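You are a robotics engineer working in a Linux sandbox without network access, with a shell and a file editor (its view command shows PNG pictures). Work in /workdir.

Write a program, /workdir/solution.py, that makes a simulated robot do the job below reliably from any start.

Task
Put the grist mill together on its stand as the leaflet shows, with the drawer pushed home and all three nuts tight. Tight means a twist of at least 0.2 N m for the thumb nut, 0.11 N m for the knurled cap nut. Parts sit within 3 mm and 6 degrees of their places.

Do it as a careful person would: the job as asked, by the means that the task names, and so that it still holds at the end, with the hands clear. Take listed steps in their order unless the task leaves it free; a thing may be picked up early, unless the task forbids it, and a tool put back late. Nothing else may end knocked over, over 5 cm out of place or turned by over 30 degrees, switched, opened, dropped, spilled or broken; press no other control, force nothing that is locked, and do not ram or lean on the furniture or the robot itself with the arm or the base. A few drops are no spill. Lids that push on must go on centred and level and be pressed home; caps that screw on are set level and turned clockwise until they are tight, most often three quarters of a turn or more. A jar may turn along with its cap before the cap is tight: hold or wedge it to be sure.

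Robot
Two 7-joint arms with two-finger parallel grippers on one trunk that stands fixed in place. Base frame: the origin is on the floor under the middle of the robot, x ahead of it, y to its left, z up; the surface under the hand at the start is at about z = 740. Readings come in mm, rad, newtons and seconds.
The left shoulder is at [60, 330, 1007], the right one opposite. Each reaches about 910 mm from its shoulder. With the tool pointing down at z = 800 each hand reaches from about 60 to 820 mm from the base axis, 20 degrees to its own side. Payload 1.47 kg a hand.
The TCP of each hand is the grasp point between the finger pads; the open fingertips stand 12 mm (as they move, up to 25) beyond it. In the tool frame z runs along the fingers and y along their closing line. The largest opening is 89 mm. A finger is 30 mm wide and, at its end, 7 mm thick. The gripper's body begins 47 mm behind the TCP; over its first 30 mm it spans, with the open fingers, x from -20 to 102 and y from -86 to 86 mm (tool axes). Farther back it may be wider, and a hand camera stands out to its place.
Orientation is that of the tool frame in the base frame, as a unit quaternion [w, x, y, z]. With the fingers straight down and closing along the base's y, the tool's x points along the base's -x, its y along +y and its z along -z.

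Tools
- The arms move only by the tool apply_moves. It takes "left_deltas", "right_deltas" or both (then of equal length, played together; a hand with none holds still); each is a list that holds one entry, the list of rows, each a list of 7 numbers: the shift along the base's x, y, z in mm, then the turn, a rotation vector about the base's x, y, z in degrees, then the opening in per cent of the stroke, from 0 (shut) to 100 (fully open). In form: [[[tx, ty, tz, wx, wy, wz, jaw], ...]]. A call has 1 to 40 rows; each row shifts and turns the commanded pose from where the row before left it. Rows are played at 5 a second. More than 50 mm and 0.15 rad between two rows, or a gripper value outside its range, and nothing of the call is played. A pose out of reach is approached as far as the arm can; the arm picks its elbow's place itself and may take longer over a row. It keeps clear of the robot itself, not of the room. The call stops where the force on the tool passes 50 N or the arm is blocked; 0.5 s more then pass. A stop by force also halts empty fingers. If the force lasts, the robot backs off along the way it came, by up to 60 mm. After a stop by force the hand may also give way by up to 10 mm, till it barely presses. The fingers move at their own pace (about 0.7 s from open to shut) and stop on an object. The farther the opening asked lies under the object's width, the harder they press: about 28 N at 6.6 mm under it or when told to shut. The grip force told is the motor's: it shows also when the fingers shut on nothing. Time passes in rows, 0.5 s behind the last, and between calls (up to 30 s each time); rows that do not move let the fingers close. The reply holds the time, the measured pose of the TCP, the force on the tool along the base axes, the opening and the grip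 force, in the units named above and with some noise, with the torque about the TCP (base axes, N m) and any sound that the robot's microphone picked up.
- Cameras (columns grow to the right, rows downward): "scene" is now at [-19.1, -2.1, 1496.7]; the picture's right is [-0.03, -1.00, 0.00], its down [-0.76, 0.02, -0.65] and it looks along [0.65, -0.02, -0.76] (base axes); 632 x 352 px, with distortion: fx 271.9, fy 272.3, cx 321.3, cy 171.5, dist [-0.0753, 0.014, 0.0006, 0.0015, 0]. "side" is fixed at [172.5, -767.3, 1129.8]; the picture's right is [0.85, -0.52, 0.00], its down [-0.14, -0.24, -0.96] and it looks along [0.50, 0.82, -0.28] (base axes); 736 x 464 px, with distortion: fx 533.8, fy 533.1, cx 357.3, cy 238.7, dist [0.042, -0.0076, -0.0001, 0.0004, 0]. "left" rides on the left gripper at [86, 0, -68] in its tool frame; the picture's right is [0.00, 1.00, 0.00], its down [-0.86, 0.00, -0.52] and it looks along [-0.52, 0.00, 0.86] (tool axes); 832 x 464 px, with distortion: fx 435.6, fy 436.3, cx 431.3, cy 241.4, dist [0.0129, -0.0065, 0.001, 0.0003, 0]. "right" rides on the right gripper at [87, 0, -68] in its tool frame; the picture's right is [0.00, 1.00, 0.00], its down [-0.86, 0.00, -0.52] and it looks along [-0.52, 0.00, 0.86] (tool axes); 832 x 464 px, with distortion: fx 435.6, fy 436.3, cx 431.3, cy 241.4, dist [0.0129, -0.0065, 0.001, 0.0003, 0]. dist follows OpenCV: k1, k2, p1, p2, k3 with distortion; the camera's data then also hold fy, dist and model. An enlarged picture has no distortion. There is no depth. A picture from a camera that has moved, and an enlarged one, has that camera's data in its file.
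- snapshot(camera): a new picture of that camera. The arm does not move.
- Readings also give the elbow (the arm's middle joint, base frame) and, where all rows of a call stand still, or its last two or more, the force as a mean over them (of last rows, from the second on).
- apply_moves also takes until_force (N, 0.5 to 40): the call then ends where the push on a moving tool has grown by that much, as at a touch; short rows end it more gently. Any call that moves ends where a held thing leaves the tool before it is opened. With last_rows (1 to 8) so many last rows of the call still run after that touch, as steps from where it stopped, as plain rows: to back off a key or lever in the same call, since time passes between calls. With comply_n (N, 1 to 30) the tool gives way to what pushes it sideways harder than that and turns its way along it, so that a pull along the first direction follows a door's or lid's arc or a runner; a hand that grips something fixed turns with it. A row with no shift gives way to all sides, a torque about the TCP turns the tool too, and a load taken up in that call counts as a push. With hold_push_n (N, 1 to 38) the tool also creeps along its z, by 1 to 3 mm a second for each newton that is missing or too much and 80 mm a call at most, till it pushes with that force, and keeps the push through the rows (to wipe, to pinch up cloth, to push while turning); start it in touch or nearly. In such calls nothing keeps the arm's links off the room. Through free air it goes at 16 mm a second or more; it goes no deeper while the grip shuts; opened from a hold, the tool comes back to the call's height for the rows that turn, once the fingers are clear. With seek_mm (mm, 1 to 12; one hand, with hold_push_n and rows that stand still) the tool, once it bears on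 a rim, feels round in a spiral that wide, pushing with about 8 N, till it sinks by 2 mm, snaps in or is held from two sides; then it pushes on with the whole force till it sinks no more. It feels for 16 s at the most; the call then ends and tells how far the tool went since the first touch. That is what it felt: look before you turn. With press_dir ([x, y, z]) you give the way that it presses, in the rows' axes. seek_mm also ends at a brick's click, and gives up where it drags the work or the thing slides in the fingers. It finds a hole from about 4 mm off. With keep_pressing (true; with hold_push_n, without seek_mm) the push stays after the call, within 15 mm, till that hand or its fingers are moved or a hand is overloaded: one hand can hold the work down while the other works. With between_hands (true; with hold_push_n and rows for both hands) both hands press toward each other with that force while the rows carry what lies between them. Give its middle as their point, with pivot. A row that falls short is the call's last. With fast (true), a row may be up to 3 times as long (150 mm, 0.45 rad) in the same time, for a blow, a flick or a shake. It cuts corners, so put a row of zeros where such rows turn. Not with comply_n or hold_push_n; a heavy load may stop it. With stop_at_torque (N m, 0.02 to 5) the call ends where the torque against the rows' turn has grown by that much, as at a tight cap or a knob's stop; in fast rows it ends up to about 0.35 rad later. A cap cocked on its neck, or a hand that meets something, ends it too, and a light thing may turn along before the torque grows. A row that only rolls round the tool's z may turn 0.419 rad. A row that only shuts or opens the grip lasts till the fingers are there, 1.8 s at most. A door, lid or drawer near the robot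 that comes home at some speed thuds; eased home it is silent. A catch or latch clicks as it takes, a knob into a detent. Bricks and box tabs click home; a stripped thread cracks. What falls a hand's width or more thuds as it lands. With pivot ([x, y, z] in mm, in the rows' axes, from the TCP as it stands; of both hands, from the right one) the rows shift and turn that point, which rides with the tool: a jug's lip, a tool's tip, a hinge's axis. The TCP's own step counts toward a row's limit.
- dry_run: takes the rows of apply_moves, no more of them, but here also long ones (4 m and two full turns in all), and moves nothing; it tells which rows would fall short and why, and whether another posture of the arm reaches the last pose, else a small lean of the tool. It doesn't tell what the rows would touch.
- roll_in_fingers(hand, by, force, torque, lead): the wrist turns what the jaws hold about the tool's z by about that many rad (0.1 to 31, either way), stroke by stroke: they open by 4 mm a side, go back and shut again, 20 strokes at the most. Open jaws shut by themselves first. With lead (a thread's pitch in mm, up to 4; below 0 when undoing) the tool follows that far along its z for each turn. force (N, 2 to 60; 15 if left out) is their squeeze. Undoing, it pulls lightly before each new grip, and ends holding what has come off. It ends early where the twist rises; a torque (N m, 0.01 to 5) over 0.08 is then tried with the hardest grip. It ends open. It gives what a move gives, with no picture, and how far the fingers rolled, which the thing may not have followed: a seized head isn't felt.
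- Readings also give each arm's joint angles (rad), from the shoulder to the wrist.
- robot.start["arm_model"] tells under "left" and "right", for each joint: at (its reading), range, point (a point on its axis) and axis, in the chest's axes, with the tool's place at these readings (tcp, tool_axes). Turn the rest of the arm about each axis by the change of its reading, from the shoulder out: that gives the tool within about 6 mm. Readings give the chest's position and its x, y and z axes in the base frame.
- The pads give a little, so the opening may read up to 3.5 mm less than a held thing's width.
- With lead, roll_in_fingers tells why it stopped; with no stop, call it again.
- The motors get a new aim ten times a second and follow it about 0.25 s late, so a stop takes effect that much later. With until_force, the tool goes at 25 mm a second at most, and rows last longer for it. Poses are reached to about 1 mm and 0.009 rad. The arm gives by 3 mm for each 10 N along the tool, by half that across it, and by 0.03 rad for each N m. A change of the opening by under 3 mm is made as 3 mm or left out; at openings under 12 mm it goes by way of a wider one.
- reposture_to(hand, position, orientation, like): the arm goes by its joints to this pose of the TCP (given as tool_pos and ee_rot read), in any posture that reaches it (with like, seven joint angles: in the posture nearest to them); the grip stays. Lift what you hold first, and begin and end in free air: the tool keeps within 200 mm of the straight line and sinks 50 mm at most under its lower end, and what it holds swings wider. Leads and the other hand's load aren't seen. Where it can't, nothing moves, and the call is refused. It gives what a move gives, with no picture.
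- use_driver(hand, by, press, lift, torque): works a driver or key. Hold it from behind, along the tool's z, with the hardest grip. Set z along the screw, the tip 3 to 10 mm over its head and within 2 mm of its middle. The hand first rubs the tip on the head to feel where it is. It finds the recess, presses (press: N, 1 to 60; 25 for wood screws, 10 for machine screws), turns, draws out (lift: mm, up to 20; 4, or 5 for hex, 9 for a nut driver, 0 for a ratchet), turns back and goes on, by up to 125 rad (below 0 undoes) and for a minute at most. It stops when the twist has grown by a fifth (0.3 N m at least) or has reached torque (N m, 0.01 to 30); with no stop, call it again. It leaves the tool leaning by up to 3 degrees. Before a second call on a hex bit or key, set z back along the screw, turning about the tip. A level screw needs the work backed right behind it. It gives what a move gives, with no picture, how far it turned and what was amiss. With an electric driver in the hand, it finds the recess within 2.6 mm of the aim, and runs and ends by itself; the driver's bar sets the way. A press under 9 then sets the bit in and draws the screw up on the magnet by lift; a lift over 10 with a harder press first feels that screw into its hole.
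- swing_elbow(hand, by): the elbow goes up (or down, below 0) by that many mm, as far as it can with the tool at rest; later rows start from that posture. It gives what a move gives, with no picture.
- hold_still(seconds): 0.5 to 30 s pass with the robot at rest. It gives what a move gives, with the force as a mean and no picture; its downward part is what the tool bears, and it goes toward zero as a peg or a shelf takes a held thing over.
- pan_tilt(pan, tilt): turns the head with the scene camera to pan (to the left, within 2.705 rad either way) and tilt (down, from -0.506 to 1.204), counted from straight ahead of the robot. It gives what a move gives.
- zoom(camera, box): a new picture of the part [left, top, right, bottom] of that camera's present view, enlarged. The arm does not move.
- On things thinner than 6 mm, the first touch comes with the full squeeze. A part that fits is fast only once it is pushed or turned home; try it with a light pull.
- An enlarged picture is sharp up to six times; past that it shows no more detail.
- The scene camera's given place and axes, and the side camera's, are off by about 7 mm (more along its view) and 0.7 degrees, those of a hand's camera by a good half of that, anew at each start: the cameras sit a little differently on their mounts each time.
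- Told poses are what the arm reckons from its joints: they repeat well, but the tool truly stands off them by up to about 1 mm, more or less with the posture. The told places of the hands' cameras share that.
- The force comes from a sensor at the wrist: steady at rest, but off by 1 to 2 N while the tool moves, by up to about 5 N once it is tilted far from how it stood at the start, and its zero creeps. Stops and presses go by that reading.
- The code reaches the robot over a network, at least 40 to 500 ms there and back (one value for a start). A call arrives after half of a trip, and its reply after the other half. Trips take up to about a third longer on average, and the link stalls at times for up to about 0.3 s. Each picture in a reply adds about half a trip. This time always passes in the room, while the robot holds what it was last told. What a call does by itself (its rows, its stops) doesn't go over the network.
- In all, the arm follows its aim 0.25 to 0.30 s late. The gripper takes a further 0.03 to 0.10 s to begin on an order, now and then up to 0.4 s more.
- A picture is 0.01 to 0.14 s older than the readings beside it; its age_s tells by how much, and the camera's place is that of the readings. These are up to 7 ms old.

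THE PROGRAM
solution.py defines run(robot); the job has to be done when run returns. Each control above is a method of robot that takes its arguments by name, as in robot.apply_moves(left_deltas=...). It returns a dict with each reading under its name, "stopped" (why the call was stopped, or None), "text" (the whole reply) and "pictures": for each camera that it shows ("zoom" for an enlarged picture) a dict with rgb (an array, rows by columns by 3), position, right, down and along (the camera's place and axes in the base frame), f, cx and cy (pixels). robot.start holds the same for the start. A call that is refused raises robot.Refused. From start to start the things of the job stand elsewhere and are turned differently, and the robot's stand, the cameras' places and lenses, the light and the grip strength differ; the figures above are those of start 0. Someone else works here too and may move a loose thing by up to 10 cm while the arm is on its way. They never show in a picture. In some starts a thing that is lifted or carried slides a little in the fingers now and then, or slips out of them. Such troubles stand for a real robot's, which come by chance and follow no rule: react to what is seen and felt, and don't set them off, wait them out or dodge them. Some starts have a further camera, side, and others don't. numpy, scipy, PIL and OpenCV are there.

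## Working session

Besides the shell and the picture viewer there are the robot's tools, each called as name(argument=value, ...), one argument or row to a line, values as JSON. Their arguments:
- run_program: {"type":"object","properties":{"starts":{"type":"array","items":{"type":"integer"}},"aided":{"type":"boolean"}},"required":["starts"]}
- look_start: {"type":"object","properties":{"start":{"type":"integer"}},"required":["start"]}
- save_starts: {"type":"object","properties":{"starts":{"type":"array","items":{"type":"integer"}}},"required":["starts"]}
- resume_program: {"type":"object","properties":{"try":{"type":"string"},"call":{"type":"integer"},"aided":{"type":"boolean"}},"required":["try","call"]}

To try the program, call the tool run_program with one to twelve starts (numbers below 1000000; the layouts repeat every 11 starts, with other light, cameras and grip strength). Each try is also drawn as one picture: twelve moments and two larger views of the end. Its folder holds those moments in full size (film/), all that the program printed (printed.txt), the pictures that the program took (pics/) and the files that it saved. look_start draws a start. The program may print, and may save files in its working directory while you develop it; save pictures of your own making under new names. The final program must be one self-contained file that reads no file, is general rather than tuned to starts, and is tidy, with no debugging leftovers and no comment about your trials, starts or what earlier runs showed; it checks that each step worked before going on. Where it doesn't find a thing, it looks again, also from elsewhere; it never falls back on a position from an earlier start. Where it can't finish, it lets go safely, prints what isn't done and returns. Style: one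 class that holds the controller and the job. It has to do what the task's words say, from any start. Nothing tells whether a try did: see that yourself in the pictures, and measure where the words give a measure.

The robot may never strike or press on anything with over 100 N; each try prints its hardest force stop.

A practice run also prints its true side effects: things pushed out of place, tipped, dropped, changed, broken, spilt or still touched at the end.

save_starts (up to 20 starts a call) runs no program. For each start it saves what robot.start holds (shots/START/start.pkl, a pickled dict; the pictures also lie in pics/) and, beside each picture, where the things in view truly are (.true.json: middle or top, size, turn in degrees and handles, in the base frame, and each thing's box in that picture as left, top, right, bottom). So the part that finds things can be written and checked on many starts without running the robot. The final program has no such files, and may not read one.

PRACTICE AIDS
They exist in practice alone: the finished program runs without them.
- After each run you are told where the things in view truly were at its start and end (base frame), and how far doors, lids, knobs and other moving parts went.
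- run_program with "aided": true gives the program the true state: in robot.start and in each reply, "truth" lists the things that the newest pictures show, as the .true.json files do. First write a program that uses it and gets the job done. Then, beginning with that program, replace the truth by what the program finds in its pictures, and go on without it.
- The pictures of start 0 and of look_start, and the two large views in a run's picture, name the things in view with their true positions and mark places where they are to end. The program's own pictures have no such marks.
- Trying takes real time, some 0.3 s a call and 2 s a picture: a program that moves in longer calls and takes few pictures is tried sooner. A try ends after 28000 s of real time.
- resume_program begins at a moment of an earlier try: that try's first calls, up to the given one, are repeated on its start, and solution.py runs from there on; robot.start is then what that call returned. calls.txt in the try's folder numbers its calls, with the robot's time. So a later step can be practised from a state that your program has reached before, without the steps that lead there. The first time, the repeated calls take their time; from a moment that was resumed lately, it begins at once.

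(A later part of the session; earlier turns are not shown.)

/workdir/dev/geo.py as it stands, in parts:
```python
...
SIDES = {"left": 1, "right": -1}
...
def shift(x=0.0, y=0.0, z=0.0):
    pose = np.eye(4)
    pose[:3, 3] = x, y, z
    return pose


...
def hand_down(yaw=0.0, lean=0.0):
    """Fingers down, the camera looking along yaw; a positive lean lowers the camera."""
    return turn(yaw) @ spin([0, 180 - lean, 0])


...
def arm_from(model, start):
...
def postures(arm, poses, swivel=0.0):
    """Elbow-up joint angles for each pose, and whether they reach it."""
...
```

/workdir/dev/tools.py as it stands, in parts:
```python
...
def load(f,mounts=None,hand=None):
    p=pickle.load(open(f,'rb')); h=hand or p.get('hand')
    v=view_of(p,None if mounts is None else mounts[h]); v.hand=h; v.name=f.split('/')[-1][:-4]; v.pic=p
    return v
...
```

```bash
cd /workdir; cat dev/m1.py; cat dev/m2.py; cat dev/base2.py; cat solution.py | tail -40
```

```text
exec(open('/workdir/dev/tools.py').read())
def stand(p):
    e=[oblong(-p.fx,p.bx,-p.hy,p.hy,p.top,30), lines([(p.bx,p.hy,p.und),(-p.fx,p.hy,p.und),(-p.fx,-p.hy,p.und),(p.bx,-p.hy,p.und)],20)]
    e+=[circle(p.hr,p.top,p.hd*a,p.hd*b,16) for a,b in((1,0),(-1,0),(0,1),(0,-1))]
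    e+=[circle(p.bo,p.bz),circle(p.bi,p.bz)]
    e+=[lines([(-p.sx,-p.sy,p.sz),(-p.sx,p.sy,p.sz)],20)]
    for s in(1,-1):
        e+=[lines([(-p.px,s*p.slot,9),(-p.px,s*p.slot,p.und)],12),lines([(-p.px,s*p.slot,p.floor),(-p.px,s*p.py,p.floor)],8),lines([(-p.px,s*p.py,9),(-p.px,s*p.py,p.und)],10),circle(p.tipr,p.tip,0,s*p.st,12)]
    so=[block(-p.fx,p.bx,-p.hy,p.hy,p.und,p.top),block(-p.px,p.px,p.slot,p.py,0,p.und),block(-p.px,p.px,-p.slot,-p.py,0,p.und),block(-p.sx,p.bx,-p.sy,p.sy,0,p.sz),tube(p.top,p.bz,12,8.3),tube(p.top,p.tip-1.5,p.sr,0,0,p.st),tube(p.top,p.tip-1.5,p.sr,0,0,-p.st)]
    return M(so,e,[(p.sr,p.top+3,p.tip-14,0,s*p.st) for s in(1,-1)])
par=dict(fx=55,bx=55,hy=80,top=56,und=49,hr=5,hd=20,bo=11.5,bi=9.2,bz=64,sx=68,sy=80,sz=6,px=52,py=77,slot=44,floor=6,tipr=2.6,tip=168,st=65,sr=4)
V=[load(f) for f in sorted(glob.glob('runs/006_start0/st_*.pkl')+glob.glob('runs/006_start0/boss_*.pkl')+glob.glob('runs/006_start0/slot_*.pkl'))]+[load('runs/004_start0/stand_%s.pkl'%n,hand='right') for n in('front','top')]
if __name__=='__main__':
    pose=upright(626,-28,740); par.update(fx=54,bx=54,hy=81,hd=19.5,hr=5.3,sx=67,sy=81,px=52,py=79,slot=44,floor=5,sz=5)
    pose,par,mm=shape_fit(V,stand,par,[],pose,calib=True,reaches=(2,2,1.5),coarse=8,viewslack=3)
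    pose,par,mm=shape_fit(V,stand,par,[k for k in par if k not in('top','bo','bi','sr','tipr')],pose,mounts=mm,calib=True,reaches=(2,1.5,1.5,1,1),coarse=3,viewslack=.5)
    pose,par,mm=shape_fit(V,stand,par,[k for k in par if k!='top'],pose,mounts=mm,calib=True,reaches=(1.5,1,.7,.5),viewslack=0.05,verbose=2)
    for h in mm: print(h,mm[h][:3,3],rotation_between(np.eye(4),mm[h]))
    pickle.dump((pose,par,mm),open('dev/cal0.pkl','wb'))
    m=stand(Record(**par))
    sheet([overlay(v,[(m,pose)]) for v in V if v.name in('slot_left','slot_right','st_left2','st_right4')],2)
exec(open('/workdir/dev/tools.py').read())
_,_,mm=pickle.load(open('dev/cal0.pkl','rb'))
def L(h,*names): return [load(('runs/004_start0/%s.pkl' if ('_top' in n or '_side' in n) else 'runs/006_start0/%s.pkl')%n,mm,h) for n in names]
def hexl(af,z,ph=0): return lines(hexagon(af,z,ph),8,True)
D={}
D['sieve']=(lambda p:M([tube(0,p.h,p.o,p.i),tube(0,p.f,p.o,p.b)],[circle(p.o,p.h),circle(p.i,p.h),circle(p.b,p.f),circle(p.b,0),circle(p.o,0)],[(p.o,0,p.h,0,0)]),dict(o=28,i=25.5,h=11,f=2.2,b=12.5),L('left','sieve_top','sieve_side','sieve2'),(719,437,740,0))
D['bush']=(lambda p:M([tube(p.s,p.h-.7,p.o,p.b),tube(0,p.s,p.k,p.b),tube(p.h-1.2,p.h,p.t,(p.b,p.c))],[circle(p.o,p.h-.7),circle(p.t,p.h),circle(p.c,p.h),circle(p.b,p.h-1.2),circle(p.o,p.s)],[(p.o,p.s,p.h-1,0,0),(p.k,1,p.s,0,0)]),dict(o=11,t=10.3,c=7.5,b=6.3,h=16,s=8,k=8),L('right','bush_top','bush_side'),(494,-316,740,0))
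D['nut']=(lambda p:M([tube(p.s,p.h,p.o,p.b),tube(0,p.s,p.k,p.b)],[circle(p.t,p.h),circle(p.b,p.h),circle(p.o,p.s)],[(p.o,p.s,p.h-1,0,0),(p.k,0,p.s,0,0)]),dict(o=13,t=12.5,b=4.1,h=13,s=4,k=9),L('right','nut_top','nut_side'),(537,-88,740,0))
D['cap']=(lambda p:M([tube(p.s,p.h,p.o),tube(0,p.s,p.k)],[circle(p.t,p.h),circle(p.o,p.s)],[(p.o,p.s,p.h-1,0,0),(p.k,0,p.s,0,0)]),dict(o=11,t=10.3,h=14.5,s=4,k=8),L('right','cap_top','cap_side'),(491,-227,740,0))
D['cone']=(lambda p:M([tube(0,7,18),tube(7,p.h,(18,11),7)],[hexl(p.af,p.h),circle(p.t,p.h),circle(p.o,p.s)]),dict(af=14.8,h=22,t=11.5,o=18,s=6),L('right','cone_top','cone_side'),(553,-319,740,0))
D['worm']=(lambda p:M([tube(0,p.h,p.t,7)],[hexl(p.af,p.h),circle(p.t,p.h),circle(p.o,p.s)],[(p.t,0,p.h,0,0)]),dict(af=14.8,h=24,t=10.5,o=13.5,s=17),L('right','worm_top','worm_side'),(481,-74,740,38))
D['ring']=(lambda p:M([tube(0,p.h,p.o,(18,p.i)),block(-p.w,p.w,27,p.l,p.z0,p.z1),block(-p.w,p.w,-27,-p.l,p.z0,p.z1)],[circle(p.o,p.h),circle(p.i,p.h),circle(p.o,0)]+[lines([(-p.w,s*28.5,z),(-p.w,s*p.l,z),(p.w,s*p.l,z),(p.w,s*28.5,z)],6) for s in(1,-1) for z in(p.z0,p.z1)],[(p.o,0,p.h,0,0)]),dict(o=28.5,i=25,h=22,w=5,l=33,z0=5,z1=11.5),L('left','ring_top','ring_side','ring2'),(455,190,740,8))
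D['hopper']=(lambda p:M([tube(0,p.n,p.k,p.k-2),tube(p.n,p.s,(p.k,p.o),(p.k-2,p.o-2)),tube(p.s,p.h,p.o,p.i)],[circle(p.o,p.h),circle(p.i,p.h),circle(p.k,0),circle(p.b,0),circle(p.o,p.s)],[(p.o,p.s,p.h,0,0),(p.k,0,p.n,0,0)]),dict(o=48.5,i=47,h=47,s=39,n=10,k=31,b=29),L('left','hopper_top','hopper_side','hopper2','hopper3'),(693,264,740,0))
def housing(p):
    a=math.degrees(math.asin(p.nw/31))
    e=[circle(r,p.h,arc=(s+a,s+180-a),count=24) for r in(p.o,p.i) for s in(90,270)]+[circle(p.b,p.lz),circle(p.o,0)]
    for s in(1,-1):
        e+=[lines([(s*31,p.w,p.t),(s*p.l,p.w,p.t),(s*p.l,-p.w,p.t),(s*31,-p.w,p.t)],12),lines([(s*31,p.w,0),(s*p.l,p.w,0),(s*p.l,-p.w,0),(s*31,-p.w,0)],12),circle(p.hr,p.t,s*p.hd,0,20),circle(p.o,p.nz,arc=(s*90-a,s*90+a),count=8)]
        e+=[lines([(k*p.nw,s*28.5,p.h),(k*p.nw,s*32.3,p.h),(k*p.nw,s*32.3,p.nz)],5) for k in(1,-1)]
    return M([tube(0,p.nz,p.o,p.i),tube(p.lz-4,p.lz,p.o,p.b),tube(0,p.h-3,p.o,p.i),block(31,p.l,-p.w,p.w,0,p.t),block(-31,-p.l,-p.w,p.w,0,p.t)],e,[(p.o,8,30,0,0)])
D['housing']=(housing,dict(o=33,i=29,h=36,b=24,lz=24,w=12,l=80,t=8,hr=4.5,hd=66,nw=6,nz=29),L('left','housing_top','housing_side','housing2','housing3'),(681,130,740,6))
D['bar']=(lambda p:M([block(-80,80,-p.w,p.w,0,p.t)],[oblong(-p.l,p.l,-p.w,p.w,p.t),oblong(-p.l,p.l,-p.w,p.w,0),circle(p.c,p.t),circle(p.hr,p.t,p.hd,0,20),circle(p.hr,p.t,-p.hd,0,20)]),dict(l=80,w=14,t=8,c=8.4,hr=4.6,hd=66),L('right','bar_top','bar_side','rack1','rack2'),(671,-301,756,-84))
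D['sleeve']=(lambda p:M([tube(0,p.h,p.o,p.b)],[circle(p.o,p.h-.5),circle(p.b,p.h-1),circle(p.c,p.h),circle(p.o,0)],[(p.o,0,p.h,0,0)]),dict(o=7.75,b=4.5,c=5.5,h=84),L('right','sleeve_top','spindle_side','rack1','rack2'),(725,-286,748,0))
def spindle(p):
    e=[circle(p.cr,p.c1),circle(p.cr,p.c0),circle(p.tr,p.h,count=12),hexl(p.af,p.z1),hexl(p.af2,p.z3),hexl(p.af,p.c1),circle(p.r-.3,p.z2,count=20)]
    e+=[lines([a,b],14) for a,b in zip(hexagon(p.af,p.c1),hexagon(p.af,p.z1))]+[lines([a,b],8) for a,b in zip(hexagon(p.af2,p.z2),hexagon(p.af2,p.z3))]
    return M([tube(p.c0,p.c1,p.cr),tube(p.c1,p.z1,7.2),tube(p.z1,p.z2,6),tube(p.z2,p.z3,4.1),tube(p.z3,p.h,3)],e,[(p.r,p.z1,p.z2,0,0),(p.th,p.z3,p.h-1,0,0)])
D['spindle']=(spindle,dict(cr=10,c0=16,c1=20,z1=68,z2=114,z3=125,h=136,af=14,af2=8,r=6,th=3,tr=2),L('right','spindle_side','spindle_side2','spindle_side3','sleeve_top','sptop','rack1','rack2'),(731,-345,748,6))
D['crank']=(lambda p:M([tube(0,p.h,p.o,4),block(8,p.l,-p.w,p.w,p.z0,p.z1),tube(p.k0,p.k1,p.kr,0,p.d),tube(p.z1,p.k0,7,0,p.d)],[circle(p.o,p.h),circle(p.o,0),hexl(p.af,p.h,p.ph),lines([(9,p.w,p.z1),(p.l,p.w,p.z1),(p.l,-p.w,p.z1),(9,-p.w,p.z1)],14),lines([(9,p.w,p.z0),(p.l,p.w,p.z0),(p.l,-p.w,p.z0),(9,-p.w,p.z0)],14),circle(p.kr,p.k1,p.d)],[(p.o,0,p.h,0,0),(p.kr,p.k0,p.k1,p.d,0)]),dict(o=11,h=10,af=8.4,ph=30,w=7,l=76,z0=3,z1=9,d=70,kr=11,k0=23,k1=34),L('left','crank_top','crank_side'),(462.3,48.6,740,79))
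D['drawer']=(lambda p:M([block(-p.l,p.l,p.w-p.t,p.w,0,p.h),block(-p.l,p.l,-p.w+p.t,-p.w,0,p.h),block(p.l-p.t,p.l,-p.w,p.w,0,p.h),block(-p.l+p.t2,-p.l,-p.w,p.w,0,p.h)],[oblong(-p.l,p.l,-p.w,p.w,p.h),oblong(-p.l+p.t2,p.l-p.t,-p.w+p.t,p.w-p.t,p.h),oblong(-p.l,p.l,-p.w,p.w,0)]+[lines([(a*p.l,b*p.w,0),(a*p.l,b*p.w,p.h)]) for a in(1,-1) for b in(1,-1)]+[np.hstack([carry(shift(-p.l-d,0,p.kz)@spin([0,90,0]),c[:,:3]),carry(spin([0,90,0]),c[:,3:])]) for d,c in((p.k1,circle(p.kr,0,count=20)),(p.k0,circle(p.kr,0,count=20)))]),dict(l=47.5,w=42.3,h=40,t=3,t2=3,kz=22,kr=8,k0=9,k1=17),L('left','drawer_top','drawer_side','drawer2'),(569.2,255.5,740,-70))
ims=[]
for n in sys.argv[1:] or D:
    mk,par,V,p0=D[n]; print(n); pose=upright(*p0); rnd=n in('sieve','bush','nut','cap','hopper','sleeve')
    if n in('cone','worm','spindle'):
        best=[]
        for y in range(0,60,5):
            sc=0
            for v in V[:2]:
                _,_,px,nn=visible_edges(v,mk(Record(**par)),pose@turn(y)); d=best_shift(v,px,nn,20); sc+=agreement(sample(slopes(v.image,2.5),px+d),nn).mean()
            best.append((sc,y))
        pose=pose@turn(max(best)[1])
    pf=(1,1,0,0,0,0 if rnd else 1)
    pose,par,_=shape_fit(V,mk,par,[],pose,pfree=pf,mounts=mm,reaches=(1.5,1),coarse=3,viewslack=.4,verbose=0)
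    pose,par,_=shape_fit(V,mk,par,list(par),pose,pfree=pf,mounts=mm,reaches=(1,1,.7,.5,.4),coarse=1,viewslack=.1)
    ims+=[overlay(v,[(mk(Record(**par)),pose)],crop=330) for v in V[:3]]
sheet(ims,6)
import pickle
def R2q(R):
    x,y,z,w=Rotation.from_matrix(R[:3,:3]).as_quat(); return [float(w),float(x),float(y),float(z)]
CAM=shift(86.5,0,-67.5)@spin([0,-31.25,0])@turn(90)
def view_pose(target,dist,zen,az,flip=False):
    T=hand_down(az,zen-31.25) if not flip else hand_down(az+180,-zen-31.25)
    cam=T@CAM
    T[:3,3]=np.array(target,float)-dist*cam[:3,2]-cam[:3,3]
    return T
class B:
    def __init__(s,robot):
        s.r=robot; s.last=robot.start; s.arm={h:arm_from(robot.start['arm_model'][h],robot.start) for h in SIDES}
    def pose(s,h):
        q=s.last[h+'_ee_rot']; T=shift(*s.last[h+'_tool_pos']); T[:3,:3]=Rotation.from_quat([*q[1:],q[0]]).as_matrix(); return T
    def rep(s,h,T):
        for sw in (0,0.4,-0.4):
            q,ok=postures(s.arm[h],T,sw)
            if ok[0] and abs(q[0,6])<2.98: break
        else: print('no ik',T[:3,3]); return False
        try: s.last=s.r.reposture_to(hand=h,position=list(map(float,T[:3,3])),orientation=R2q(T),like=list(map(float,q[0])))
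        except s.r.Refused as e: print('refused',e); return False
        if s.last['stopped']: print(s.last['stopped'])
        return True
    def zoom(s,h,target,half,name):
        st=s.r.start['pictures'][h]; H,W=st['rgb'].shape[:2]
        d=carry(inverse(s.pose(h)@CAM),target); u=st['cx']+st['f']*d[0]/d[2]; v=st['cy']+st['f']*d[1]/d[2]
        r=min(H/2-2,max(39,half*st['f']/d[2])); u=np.clip(u,r*W/H,W-r*W/H); v=np.clip(v,r,H-r)
        z=s.r.zoom(camera=h,box=[int(u-r*W/H),int(v-r),int(u+r*W/H),int(v+r)])['pictures']['zoom']
        z['tool']=s.pose(h); z['hand']=h; z['target']=target; z['q']=s.last[h+'_joint angles']
        pickle.dump(z,open(name+'.pkl','wb'))
    def look(s,h,target,dist,zen,az,half,name,flip=False):
        T=view_pose(target,dist,zen,az,flip)
        if s.rep(h,T): s.zoom(h,target,half,name); print(name,T[:3,3].round())
CAM=shift(86.5,0,-67.5)@spin([0,-31.25,0])@turn(90)
def view_pose(target,dist,zen,az,flip=False):
    T=hand_down(az,zen-31.25) if not flip else hand_down(az+180,-zen-31.25)
    cam=T@CAM
    T[:3,3]=np.array(target,float)-dist*cam[:3,2]-cam[:3,3]
    return T
class B:
    def __init__(s,robot):
        s.r=robot; s.last=robot.start; s.arm={h:arm_from(robot.start['arm_model'][h],robot.start) for h in SIDES}
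    def pose(s,h):
        q=s.last[h+'_ee_rot']; T=shift(*s.last[h+'_tool_pos']); T[:3,:3]=Rotation.from_quat([*q[1:],q[0]]).as_matrix(); return T
    def rep(s,h,T):
        for sw in (0,0.4,-0.4):
            q,ok=postures(s.arm[h],T,sw)
            if ok[0] and abs(q[0,6])<2.98: break
        else: print('no ik',T[:3,3]); return False
        try: s.last=s.r.reposture_to(hand=h,position=list(map(float,T[:3,3])),orientation=R2q(T),like=list(map(float,q[0])))
        except s.r.Refused as e: print('refused',e); return False
        if s.last['stopped']: print(s.last['stopped'])
        return True
    def zoom(s,h,target,half,name):
        st=s.r.start['pictures'][h]; H,W=st['rgb'].shape[:2]
        d=carry(inverse(s.pose(h)@CAM),target); u=st['cx']+st['f']*d[0]/d[2]; v=st['cy']+st['f']*d[1]/d[2]
        r=min(H/2-2,max(39,half*st['f']/d[2])); u=np.clip(u,r*W/H,W-r*W/H); v=np.clip(v,r,H-r)
        z=s.r.zoom(camera=h,box=[int(u-r*W/H),int(v-r),int(u+r*W/H),int(v+r)])['pictures']['zoom']
        z['tool']=s.pose(h); z['hand']=h; z['target']=target; z['q']=s.last[h+'_joint angles']
        pickle.dump(z,open(name+'.pkl','wb'))
    def look(s,h,target,dist,zen,az,half,name,flip=False):
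        T=view_pose(target,dist,zen,az,flip)
        if s.rep(h,T): s.zoom(h,target,half,name); print(name,T[:3,3].round())
def run(robot):
    b=B(robot)
    print({h:robot.start[h+'_tool_pos'] for h in SIDES})
    for h,s in SIDES.items(): b.rep(h,shift(400,s*330,1070)@hand_down(180,-31))
    for h,s in SIDES.items():
        for i,(x,y) in enumerate([(400,330),(700,330),(700,100),(400,100)]):
            b.rep(h,shift(x,s*y,1070)@hand_down(180,-31))
            z=robot.snapshot(camera=h)['pictures'][h]; z['tool']=b.pose(h); z['hand']=h; z['w']=b.last[h+'_gripper_width']
            pickle.dump(z,open('sv_%s%d.pkl'%(h,i),'wb'))
        b.rep(h,shift(400,s*330,1070)@hand_down(180,-31))
```

View /workdir/start0/pics/000_scene.png

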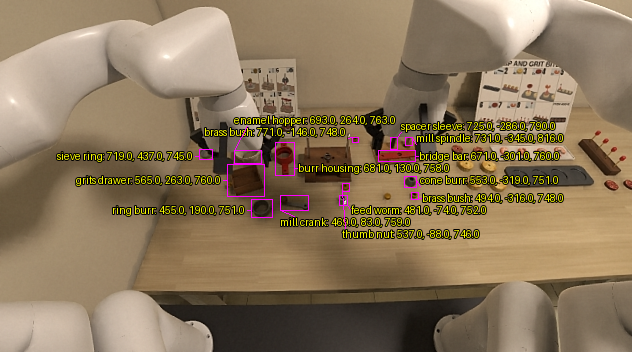

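View /workdir/start0/pics/000_side.png

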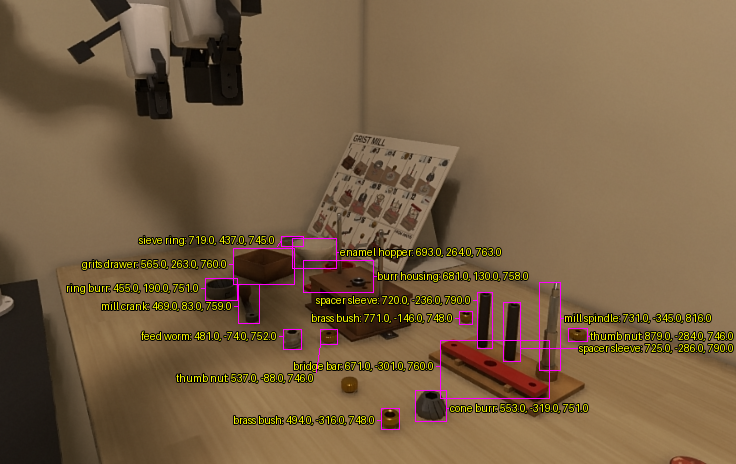

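```bash
cd /workdir; ls v runs/006_start0 runs/004_start0 runs/007_start3 shots/3 shots/3/pics; cat dev/ortho.py; python3 -c "
import json
t=json.load(open('shots/0/pics/000_scene.true.json'))
print(json.dumps(t)[:2500])"
```

```text
runs/004_start0:
bar_side.pkl
bar_top.pkl
bush_side.pkl
bush_top.pkl
calls.txt
cap_side.pkl
cap_top.pkl
cone_side.pkl
cone_top.pkl
crank_side.pkl
crank_top.pkl
drawer_side.pkl
drawer_top.pkl
film
film.png
hopper_side.pkl
hopper_top.pkl
housing_side.pkl
housing_top.pkl
nut_side.pkl
nut_top.pkl
pics
printed.txt
ring_side.pkl
ring_top.pkl
sieve_side.pkl
sieve_top.pkl
sleeve_top.pkl
solution.py
spindle_side.pkl
spindle_side2.pkl
spindle_side3.pkl
stand_front.pkl
stand_top.pkl
worm_side.pkl
worm_top.pkl

runs/006_start0:
boss_left0.pkl
boss_left8.pkl
boss_right0.pkl
boss_right8.pkl
calls.txt
drawer2.pkl
film
film.png
hopper2.pkl
hopper3.pkl
housing2.pkl
housing3.pkl
pics
printed.txt
rack1.pkl
rack2.pkl
ring2.pkl
sieve2.pkl
slot_left.pkl
slot_right.pkl
solution.py
sptop.pkl
st_left0.pkl
st_left1.pkl
st_left2.pkl
st_left4.pkl
st_left5.pkl
st_left7.pkl
st_left8.pkl
st_right0.pkl
st_right1.pkl
st_right2.pkl
st_right4.pkl
st_right5.pkl
st_right6.pkl
st_right7.pkl
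st_right8.pkl
stud_left.pkl
stud_right.pkl

runs/007_start3:
calls.txt
film
film.png
pics
printed.txt
solution.py
sv_left0.pkl
sv_left1.pkl
sv_left2.pkl
sv_left3.pkl
sv_right0.pkl
sv_right1.pkl
sv_right2.pkl
sv_right3.pkl

shots/3:
pics
start.pkl

shots/3/pics:
000_left.json
000_left.png
000_left.true.json
000_right.json
000_right.png
000_right.true.json
000_scene.json
000_scene.png
000_scene.true.json
000_side.json
000_side.png
000_side.true.json

v:
a.png
b.png
c.png
leaf0.png
leaf1.png
leaf2.png
scenes.png
exec(open('/workdir/dev/tools.py').read())
def ortho(V,z=740,s=0.4):
    X,Y=np.meshgrid(np.arange(1080,200,-1/s),np.arange(760,-740,-1/s),indexing='ij')
    P=np.stack([X,Y,X*0+z],-1); out=np.zeros(X.shape+(3,),np.uint8); best=np.full(X.shape,1e9)
    for v in V:
        uv=project(v,P).astype(np.float32)
        ok=(uv[...,0]>2)&(uv[...,0]<829)&(uv[...,1]>2)&(uv[...,1]<461)&~((uv[...,1]>335)&(abs(abs(uv[...,0]-431)-245)<90))
        d=np.where(ok,np.hypot(X-v.camera[0,3],Y-v.camera[1,3]),2e9)
        im=cv2.remap(v.rgb,uv[...,0],uv[...,1],cv2.INTER_LINEAR); m=d<best; out[m]=im[m]; best[m]=d[m]
    for x in range(200,1100,100):
        for y in range(-700,800,100): cv2.circle(out,(int((760-y)*s),int((1080-x)*s)),1 if y and x!=600 else 2,(0,0,255),-1)
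    return out
if __name__=='__main__':
    ims=[]
    for st in range(11):
        V=[load(f) for f in sorted(glob.glob('runs/007_start%d/sv_*.pkl'%st))]
        im=ortho(V); cv2.putText(im,str(st),(4,14),0,0.5,(255,255,0),1); ims.append(im)
    sheet(ims,3)
{"time_s": 0.0, "things": [{"name": "grits drawer", "centre": [565.0, 263.0, 760.0], "size": [85.0, 115.0, 40.0], "yaw": -160.0, "tilt": 0, "foot_top_z": [740.0, 780.0], "box": [227, 164, 264, 196]}, {"name": "sieve ring", "centre": [719.0, 437.0, 745.0], "size": [56.0, 56.0, 11.0], "yaw": 85.0, "tilt": 0, "foot_top_z": [740.0, 751.0], "box": [199, 149, 212, 159]}, {"name": "brass bush", "centre": [494.0, -316.0, 748.0], "size": [22.0, 22.0, 16.0], "yaw": -40.0, "tilt": 0, "foot_top_z": [740.0, 756.0], "box": [411, 192, 418, 199]}, {"name": "brass bush", "centre": [771.0, -146.0, 748.0], "size": [22.0, 22.0, 16.0], "yaw": 152.0, "tilt": 0, "foot_top_z": [740.0, 756.0], "box": [352, 137, 358, 142]}, {"name": "mill spindle", "centre": [731.0, -345.0, 816.0], "size": [20.0, 20.0, 136.0], "yaw": -84.0, "tilt": 0, "foot_top_z": [748.0, 884.0], "box": [405, 137, 412, 145]}, {"name": "cone burr", "centre": [553.0, -319.0, 751.0], "size": [38.0, 38.0, 22.0], "yaw": 148.0, "tilt": 0, "foot_top_z": [740.0, 762.0], "box": [404, 176, 416, 187]}, {"name": "feed worm", "centre": [481.0, -74.0, 752.0], "size": [27.0, 27.0, 24.0], "yaw": 128.0, "tilt": 0, "foot_top_z": [740.0, 764.0], "box": [339, 195, 347, 205]}, {"name": "burr housing", "centre": [681.0, 130.0, 758.0], "size": [160.0, 66.0, 36.0], "yaw": 6.0, "tilt": 0, "foot_top_z": [740.0, 776.0], "box": [275, 142, 294, 175]}, {"name": "ring burr", "centre": [455.0, 190.0, 751.0], "size": [57.0, 66.0, 22.0], "yaw": 8.0, "tilt": 0, "foot_top_z": [740.0, 762.0], "box": [251, 199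, 272, 217]}, {"name": "enamel hopper", "centre": [693.0, 264.0, 763.0], "size": [99.0, 97.0, 47.0], "yaw": 86.0, "tilt": 0, "foot_top_z": [740.0, 787.0], "box": [234, 150, 261, 163]}, {"name": "spacer sleeve", "centre": [720.0, -236.0, 790.0], "size": [16.0, 15.0, 84.0], "yaw": -84.0, "tilt": 0, "foot_top_z": [748.0, 832.0]}, {"name": "spacer sleeve", "centre": [725.0, -286.0, 790.0], "size": [16.0, 15.0, 84.0], "yaw": -84.0, "tilt": 0, "foot_top_z": [748.0, 832.0], "box": [390, 137, 397, 149]}, {"name": "bridge bar", "centre": [671.0, -301.0, 760.0], "size": [160.0, 28.0, 8.0], "yaw": -84.0, "tilt": 0, "foot_top_z": [756.0, 764.0], "box": [378, 150, 415, 161]}, {"name": "mill crank", "centre": [469.0, 83.0, 759.0], "size": [92.0, 23.0, 38.0], "yaw": 79.0, "tilt": 0, "foot_top_z": [740.0, 778.0], "box": [280, 195, 308, 210]}, {"name": "thumb nut", "centre": [537.0, -88.0, 746.0], "size": [27.0, 26.0, 13.0], "yaw": -12.0, "tilt": 0, "foot_top_z":
```

```bash
cd /workdir; python3 dev/ortho.py; python3 -c "
from PIL import Image
for n in ('a','leaf0','leaf1','leaf2'): print(n,Image.open('v/%s.png'%n).size)"
```

```text
a (1800, 1408)
leaf0 (2496, 461)
leaf1 (2496, 461)
leaf2 (2496, 461)
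```

View /workdir/v/a.png

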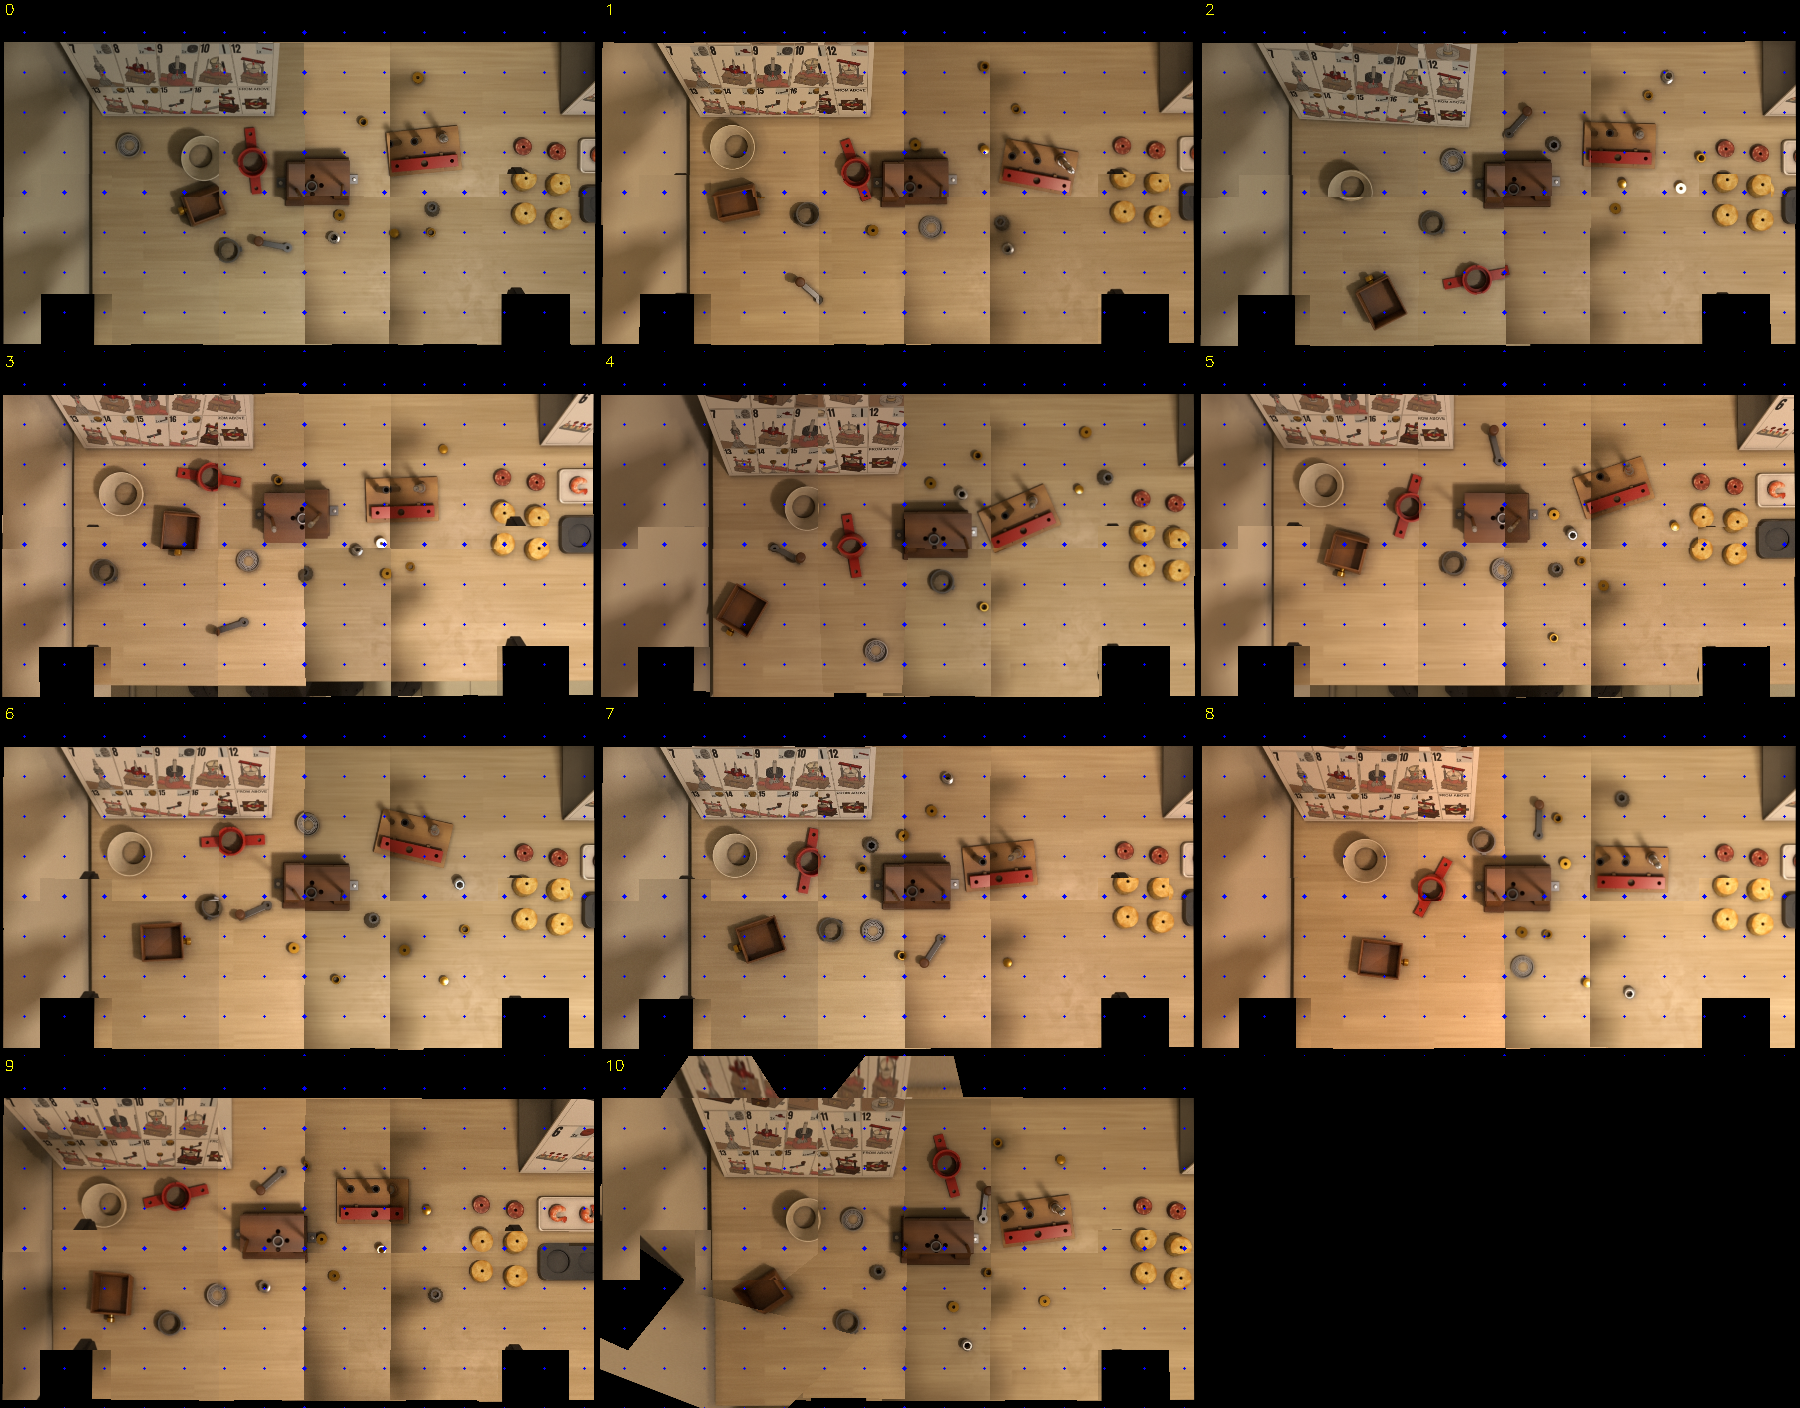

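View /workdir/v/leaf0.png

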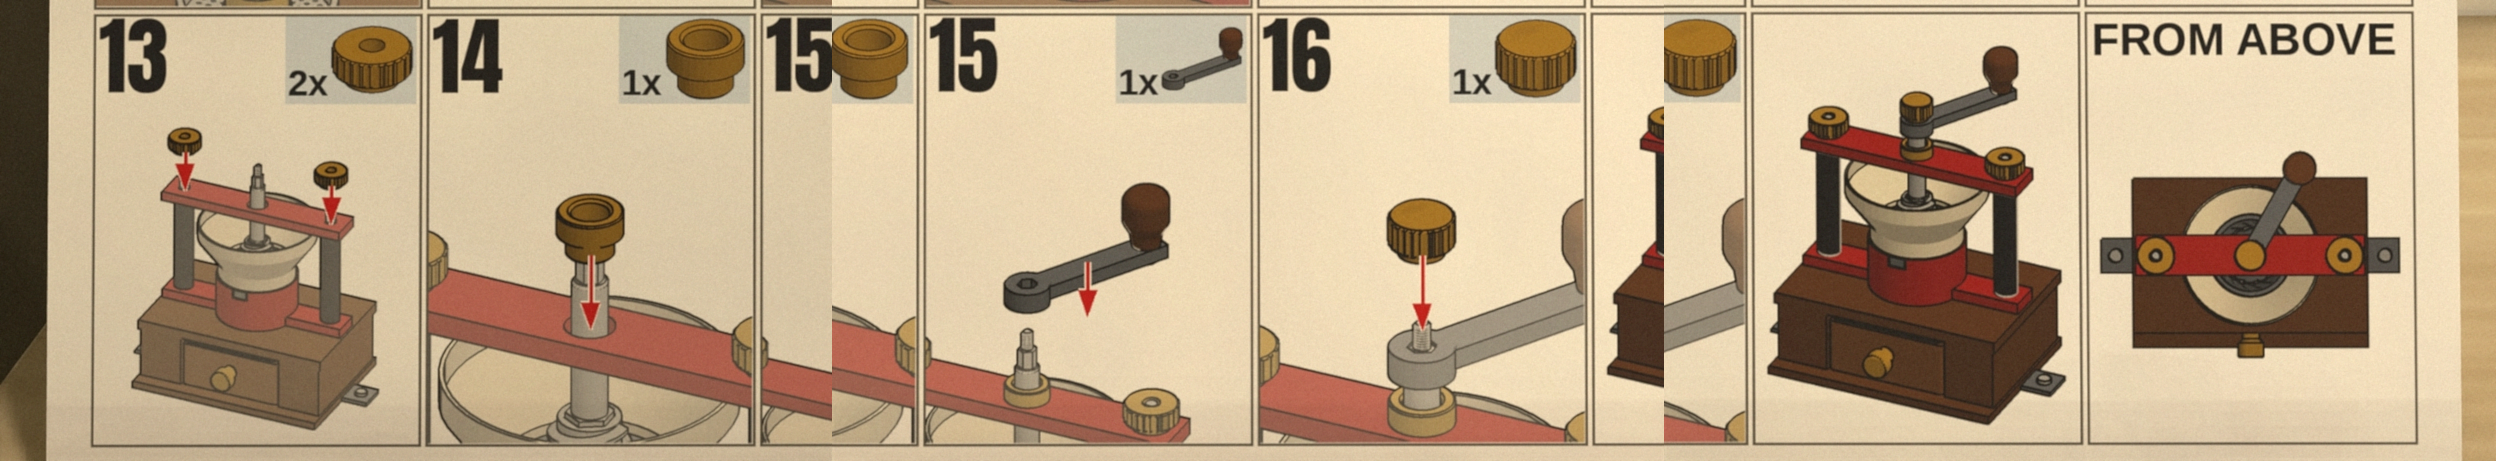

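```bash
cd /workdir; cat runs/007_start4/calls.txt | cut -c1-260 | head -30; cat runs/007_start4/printed.txt | head; ls runs/007_start4/pics | head; cat runs/007_start4/pics/*left.json | head -40
cat > /tmp/r.py <<'E'
exec(open('/workdir/dev/tools.py').read())
s=pickle.load(open('shots/0/start.pkl','rb'))
print(s.keys())
for h in SIDES:
    a=arm_from(s['arm_model'][h],s); print(h,a.range.T, a.at); print(a.points, a.axes)
    for z in (760,800,850,900,940,970,1000,1030):
        R=np.arange(600,800,2.); P=np.array([shift(60+r*.87,SIDES[h]*(330-r*.493),z)@hand_down(180) for r in R]); q,ok=postures(a,P)
        print(z,R[ok].max(),q[ok][-1])
E
python3 /tmp/r.py
```

```text
1 3.7 s reposture_to
2 7.4 s reposture_to
3 8.5 s reposture_to
4 8.7 s snapshot
5 11.3 s reposture_to
6 11.6 s snapshot
7 14.1 s reposture_to
8 14.4 s snapshot
9 16.7 s reposture_to
10 17.0 s snapshot
11 19.2 s reposture_to
12 20.2 s reposture_to
13 20.5 s snapshot
14 23.0 s reposture_to
15 23.3 s snapshot
16 25.9 s reposture_to
17 26.2 s snapshot
18 29.1 s reposture_to
19 29.4 s snapshot
20 31.7 s reposture_to
{'left': [382.7, 83.3, 1152.6], 'right': [389.4, -249.6, 1087.5]}
stopped (left hand): the arm was blocked (forearm on something outside); the commanded pose is now the measured one
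stopped (left hand): the arm was blocked (forearm on something outside); the commanded pose is now the measured one
000_left.json
000_left.png
000_right.json
000_right.png
000_scene.json
000_scene.png
000_side.json
000_side.png
005_left.json
005_left.png
{"position": [295.1, 83.6, 1220.7], "right": [-0.0005, 1.0, 0.0002], "down": [0.8566, 0.0003, 0.5159], "along": [0.5159, 0.0004, -0.8566], "f": 435.6, "cx": 431.3, "cy": 241.4, "fy": 436.3, "dist": [0.0129, -0.0065, 0.001, 0.0003, 0], "model": "radial", "age_s": 0.018}{"position": [438.6, 330.4, 1173.0], "right": [0.0005, -1.0, -0.0023], "down": [-1.0, -0.0005, 0.003], "along": [-0.003, 0.0023, -1.0], "f": 435.6, "cx": 431.3, "cy": 241.4, "fy": 436.3, "dist": [0.0129, -0.0065, 0.001, 0.0003, 0], "model": "radial", "age_s": 0.03}{"position": [738.5, 330.3, 1172.7], "right": [0.001, -1.0, -0.0022], "down": [-1.0, -0.001, 0.0035], "along": [-0.0035, 0.0022, -1.0], "f": 435.6, "cx": 431.3, "cy": 241.4, "fy": 436.3, "dist": [0.0129, -0.0065, 0.001, 0.0003, 0], "model": "radial", "age_s": 0.019}{"position": [738.4, 102.2, 1172.6], "right": [0.0005, -1.0, 0.0014], "down": [-1.0, -0.0005, 0.0054], "along": [-0.0054, -0.0014, -1.0], "f": 435.6, "cx": 431.3, "cy": 241.4, "fy": 436.3, "dist": [0.0129, -0.0065, 0.001, 0.0003, 0], "model": "radial", "age_s": 0.024}{"position": [448.0, 94.9, 1175.8], "right": [-0.0093, -1.0, -0.0017], "down": [-1.0, 0.0092, -0.0009], "along": [0.0009, 0.0017, -1.0], "f": 435.6, "cx": 431.3, "cy": 241.4, "fy": 436.3, "dist": [0.0129, -0.0065, 0.001, 0.0003, 0], "model": "radial", "age_s": 0.025}dict_keys(['stopped', 'text', 'time_s', 'left_tool_pos', 'left_ee_rot', 'left_ft_force', 'left_moment', 'left_gripper_width', 'left_grip_force', 'left_joint angles', 'left_elbow', 'right_tool_pos', 'right_ee_rot',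 'right_ft_force', 'right_moment', 'right_gripper_width', 'right_grip_force', 'right_joint angles', 'right_elbow', 'chest position', 'chest axes', 'head pan, tilt', 'pictures', 'arm_model'])
left [[-3.05 -2.02 -3.05 -0.05 -3.05 -1.66 -3.05]
 [ 3.05  2.06  3.05  3.16  3.05  3.11  3.05]] [ 0.99 -0.49 -0.35  2.12 -0.16  1.48 -2.45]
[[  60.1  330.2 1007. ]
 [  60.1  330.2 1007. ]
 [ -15.2  444.2 1266.2]
 [  23.8  417.7 1289.2]
 [ 300.2  205.7 1333.7]
 [ 300.2  205.7 1333.7]
 [ 359.   157.3 1236.9]] [[ 0.    0.   -1.  ]
 [ 0.83  0.55  0.  ]
 [ 0.26 -0.39 -0.88]
 [ 0.62  0.77 -0.16]
 [-0.77  0.63  0.09]
 [ 0.64  0.77  0.  ]
 [-0.    0.    1.  ]]
760 724.0 [0.52 1.34 0.   0.5  0.   1.3  0.52]
800 724.0 [0.52 1.33 0.   0.4  0.   1.41 0.52]
850 718.0 [ 0.52  1.21 -0.    0.49  0.    1.45  0.52]
900 710.0 [0.52 1.18 0.   0.4  0.   1.56 0.52]
940 700.0 [0.52 1.11 0.   0.4  0.   1.63 0.52]
970 690.0 [ 0.52  1.05 -0.    0.43  0.    1.66  0.52]
1000 678.0 [ 0.52  0.96 -0.    0.51  0.    1.68  0.52]
1030 666.0 [ 0.52  0.94 -0.    0.44  0.    1.76  0.52]
right [[-3.05 -2.02 -3.05 -0.05 -3.05 -1.66 -3.05]
 [ 3.05  2.06  3.05  3.16  3.05  3.11  3.05]] [ 1.13 -0.51 -0.44  2.03 -0.21  1.58 -2.4 ]
[[  60.1 -329.8 1007. ]
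 [  60.1 -329.8 1007. ]
 [  -0.3 -459.2 1262.8]
 [  37.5 -431.2 1286. ]
 [ 300.6 -212.5 1365.2]
 [ 300.6 -212.5 1365.2]
 [ 356.8 -161.1 1268.3]] [[ 0.    0.    1.  ]
 [-0.91  0.42  0.  ]
 [-0.21 -0.44  0.87]
 [-0.66  0.72  0.21]
 [ 0.74  0.67  0.01]
 [-0.67  0.74  0.  ]
 [ 0.    0.   -1.  ]]
760 724.0 [0.52 1.33 0.   0.52 0.   1.29 0.52]
800 724.0 [0.52 1.33 0.   0.41 0.   1.4  0.52]
850 718.0 [0.52 1.2  0.   0.51 0.   1.44 0.52]
900 710.0 [0.52 1.17 0.   0.41 0.   1.56 0.52]
940 700.0 [0.52 1.11 0.   0.4  0.   1.63 0.52]
970 690.0 [0.52 1.03 0.   0.46 0.   1.65 0.52]
1000 678.0 [0.52 0.95 0.   0.52 0.   1.67 0.52]
1030 666.0 [0.52 0.93 0.   0.47 0.   1.75 0.52]
```

save_starts(
  starts=[14,15,25,36,1004],
)

```text
shots/14: start.pkl, pics/000_scene.true.json, pics/000_right.true.json, pics/000_left.true.json, pics/000_side.true.json
shots/15: start.pkl, pics/000_scene.true.json, pics/000_right.true.json, pics/000_left.true.json, pics/000_side.true.json
shots/25: start.pkl, pics/000_scene.true.json, pics/000_right.true.json, pics/000_left.true.json, pics/000_side.true.json
shots/36: start.pkl, pics/000_scene.true.json, pics/000_right.true.json, pics/000_left.true.json, pics/000_side.true.json
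shots/1004: start.pkl, pics/000_scene.true.json, pics/000_right.true.json, pics/000_left.true.json, pics/000_side.true.json
```

```bash
cd /workdir; python3 -c "
import json,pickle
for s in (3,14,25,36,1004,4,15):
    t=json.load(open('shots/%d/pics/000_scene.true.json'%s)); st=pickle.load(open('shots/%d/start.pkl'%s,'rb'))
    print(s,s%11,st['left_tool_pos'],st['right_tool_pos'],st['chest position'],[(x['name'][:6],x['centre'][:2],x['yaw']) for x in t['things'][:3]], list(st['pictures']))
for s in range(11):
    t=json.load(open('shots/%d/pics/000_scene.true.json'%s)); st=pickle.load(open('shots/%d/start.pkl'%s,'rb'))
    print(s,st['left_tool_pos'],st['right_tool_pos'],st['chest position'],st['left_elbow'],st['head pan, tilt'])
"
```

```text
3 3 [368.9, 131.1, 1077.9] [405.6, -222.6, 1100.0] [0.0, -0.1, 1007.0] [('grits ', [626.0, 314.0], -95.0), ('sieve ', [560.0, 141.0], 53.0), ('brass ', [536.0, -267.0], -173.0)] ['scene', 'right', 'left', 'side']
14 3 [362.3, 150.5, 1096.3] [348.3, -608.1, 1079.8] [0.0, 0.1, 1007.0] [('grits ', [626.0, 314.0], -95.0), ('sieve ', [560.0, 141.0], 53.0), ('brass ', [762.0, 68.0], -13.0)] ['scene', 'right', 'left', 'side']
25 3 [370.4, 127.4, 1078.1] [355.4, -164.7, 1096.0] [0.1, -0.1, 1007.1] [('grits ', [626.0, 314.0], -95.0), ('sieve ', [560.0, 141.0], 53.0), ('brass ', [536.0, -266.0], -173.0)] ['scene', 'right', 'left', 'side']
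36 3 [373.6, 118.3, 1128.3] [417.9, -199.6, 1061.3] [0.1, -0.1, 1007.0] [('grits ', [626.0, 314.0], -95.0), ('sieve ', [560.0, 141.0], 53.0), ('brass ', [536.0, -267.0], -173.0)] ['scene', 'right', 'left', 'side']
1004 3 [363.2, 146.4, 1152.1] [363.2, -146.0, 1116.0] [-0.0, -0.1, 1007.0] [('grits ', [626.0, 314.0], -95.0), ('sieve ', [560.0, 141.0], 53.0), ('brass ', [536.0, -267.0], -173.0)] ['scene', 'right', 'left', 'side']
4 4 [382.7, 83.3, 1152.6] [389.4, -249.6, 1087.5] [0.1, 0.1, 1006.9] [('grits ', [430.0, 404.0], -121.0), ('sieve ', [338.0, 71.0], -124.0), ('brass ', [817.0, -184.0], -113.0)] ['scene', 'right', 'left', 'side']
15 4 [372.6, 120.1, 1109.5] [389.3, -250.2, 1109.8] [-0.0, -0.1, 1006.9] [('grits ', [430.0, 404.0], -121.0), ('sieve ', [338.0, 71.0], -124.0), ('brass ', [817.0, -184.0], -113.0)] ['scene', 'right', 'left', 'side']
0 [359.2, 157.0, 1087.2] [356.9, -161.2, 1118.6] [0.1, 0.2, 1007.0] [24.0, 418.0, 1288.9] [-0.024, 0.862]
1 [361.5, 150.5, 1095.8] [345.3, -611.4, 1125.7] [0.1, -0.0, 1006.8] [36.9, 423.0, 1289.1] [-0.049, 0.93]
2 [378.4, 101.4, 1098.0] [414.3, -207.5, 1067.6] [0.0, -0.0, 1007.1] [36.0, 353.0, 1303.1] [-0.058, 0.934]
3 [368.9, 131.1, 1077.9] [405.6, -222.6, 1100.0] [0.0, -0.1, 1007.0] [33.2, 393.0, 1297.1] [0.185, 0.89]
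4 [382.7, 83.3, 1152.6] [389.4, -249.6, 1087.5] [0.1, 0.1, 1006.9] [55.9, 337.1, 1305.0] [0.026, 0.918]
5 [367.6, 133.5, 1134.6] [465.7, -166.1, 1055.5] [-0.0, -0.2, 1007.2] [48.1, 399.9, 1296.3] [0.035, 0.897]
6 [380.9, 93.5, 1112.0] [406.1, -222.3, 1090.4] [-0.0, 0.1, 1007.1] [41.8, 347.1, 1303.9] [-0.096, 0.902]
7 [349.8, 176.2, 1115.4] [432.8, -163.3, 1056.8] [0.1, -0.1, 1007.0] [9.9, 419.9, 1285.8] [-0.012, 0.878]
8 [374.6, 113.5, 1093.0] [396.7, -237.9, 1060.2] [-0.0, 0.1, 1007.1] [40.1, 375.9, 1300.1] [0.082, 0.958]
9 [388.5, 251.4, 1080.6] [400.4, -540.9, 1156.6] [-0.0, 0.2, 1007.1] [7.0, 436.9, 1280.0] [0.213, 0.885]
10 [366.5, 138.1, 1158.5] [326.2, -217.4, 1139.8] [0.1, 0.1, 1007.0] [26.0, 369.0, 1299.9] [0.12, 0.927]
```

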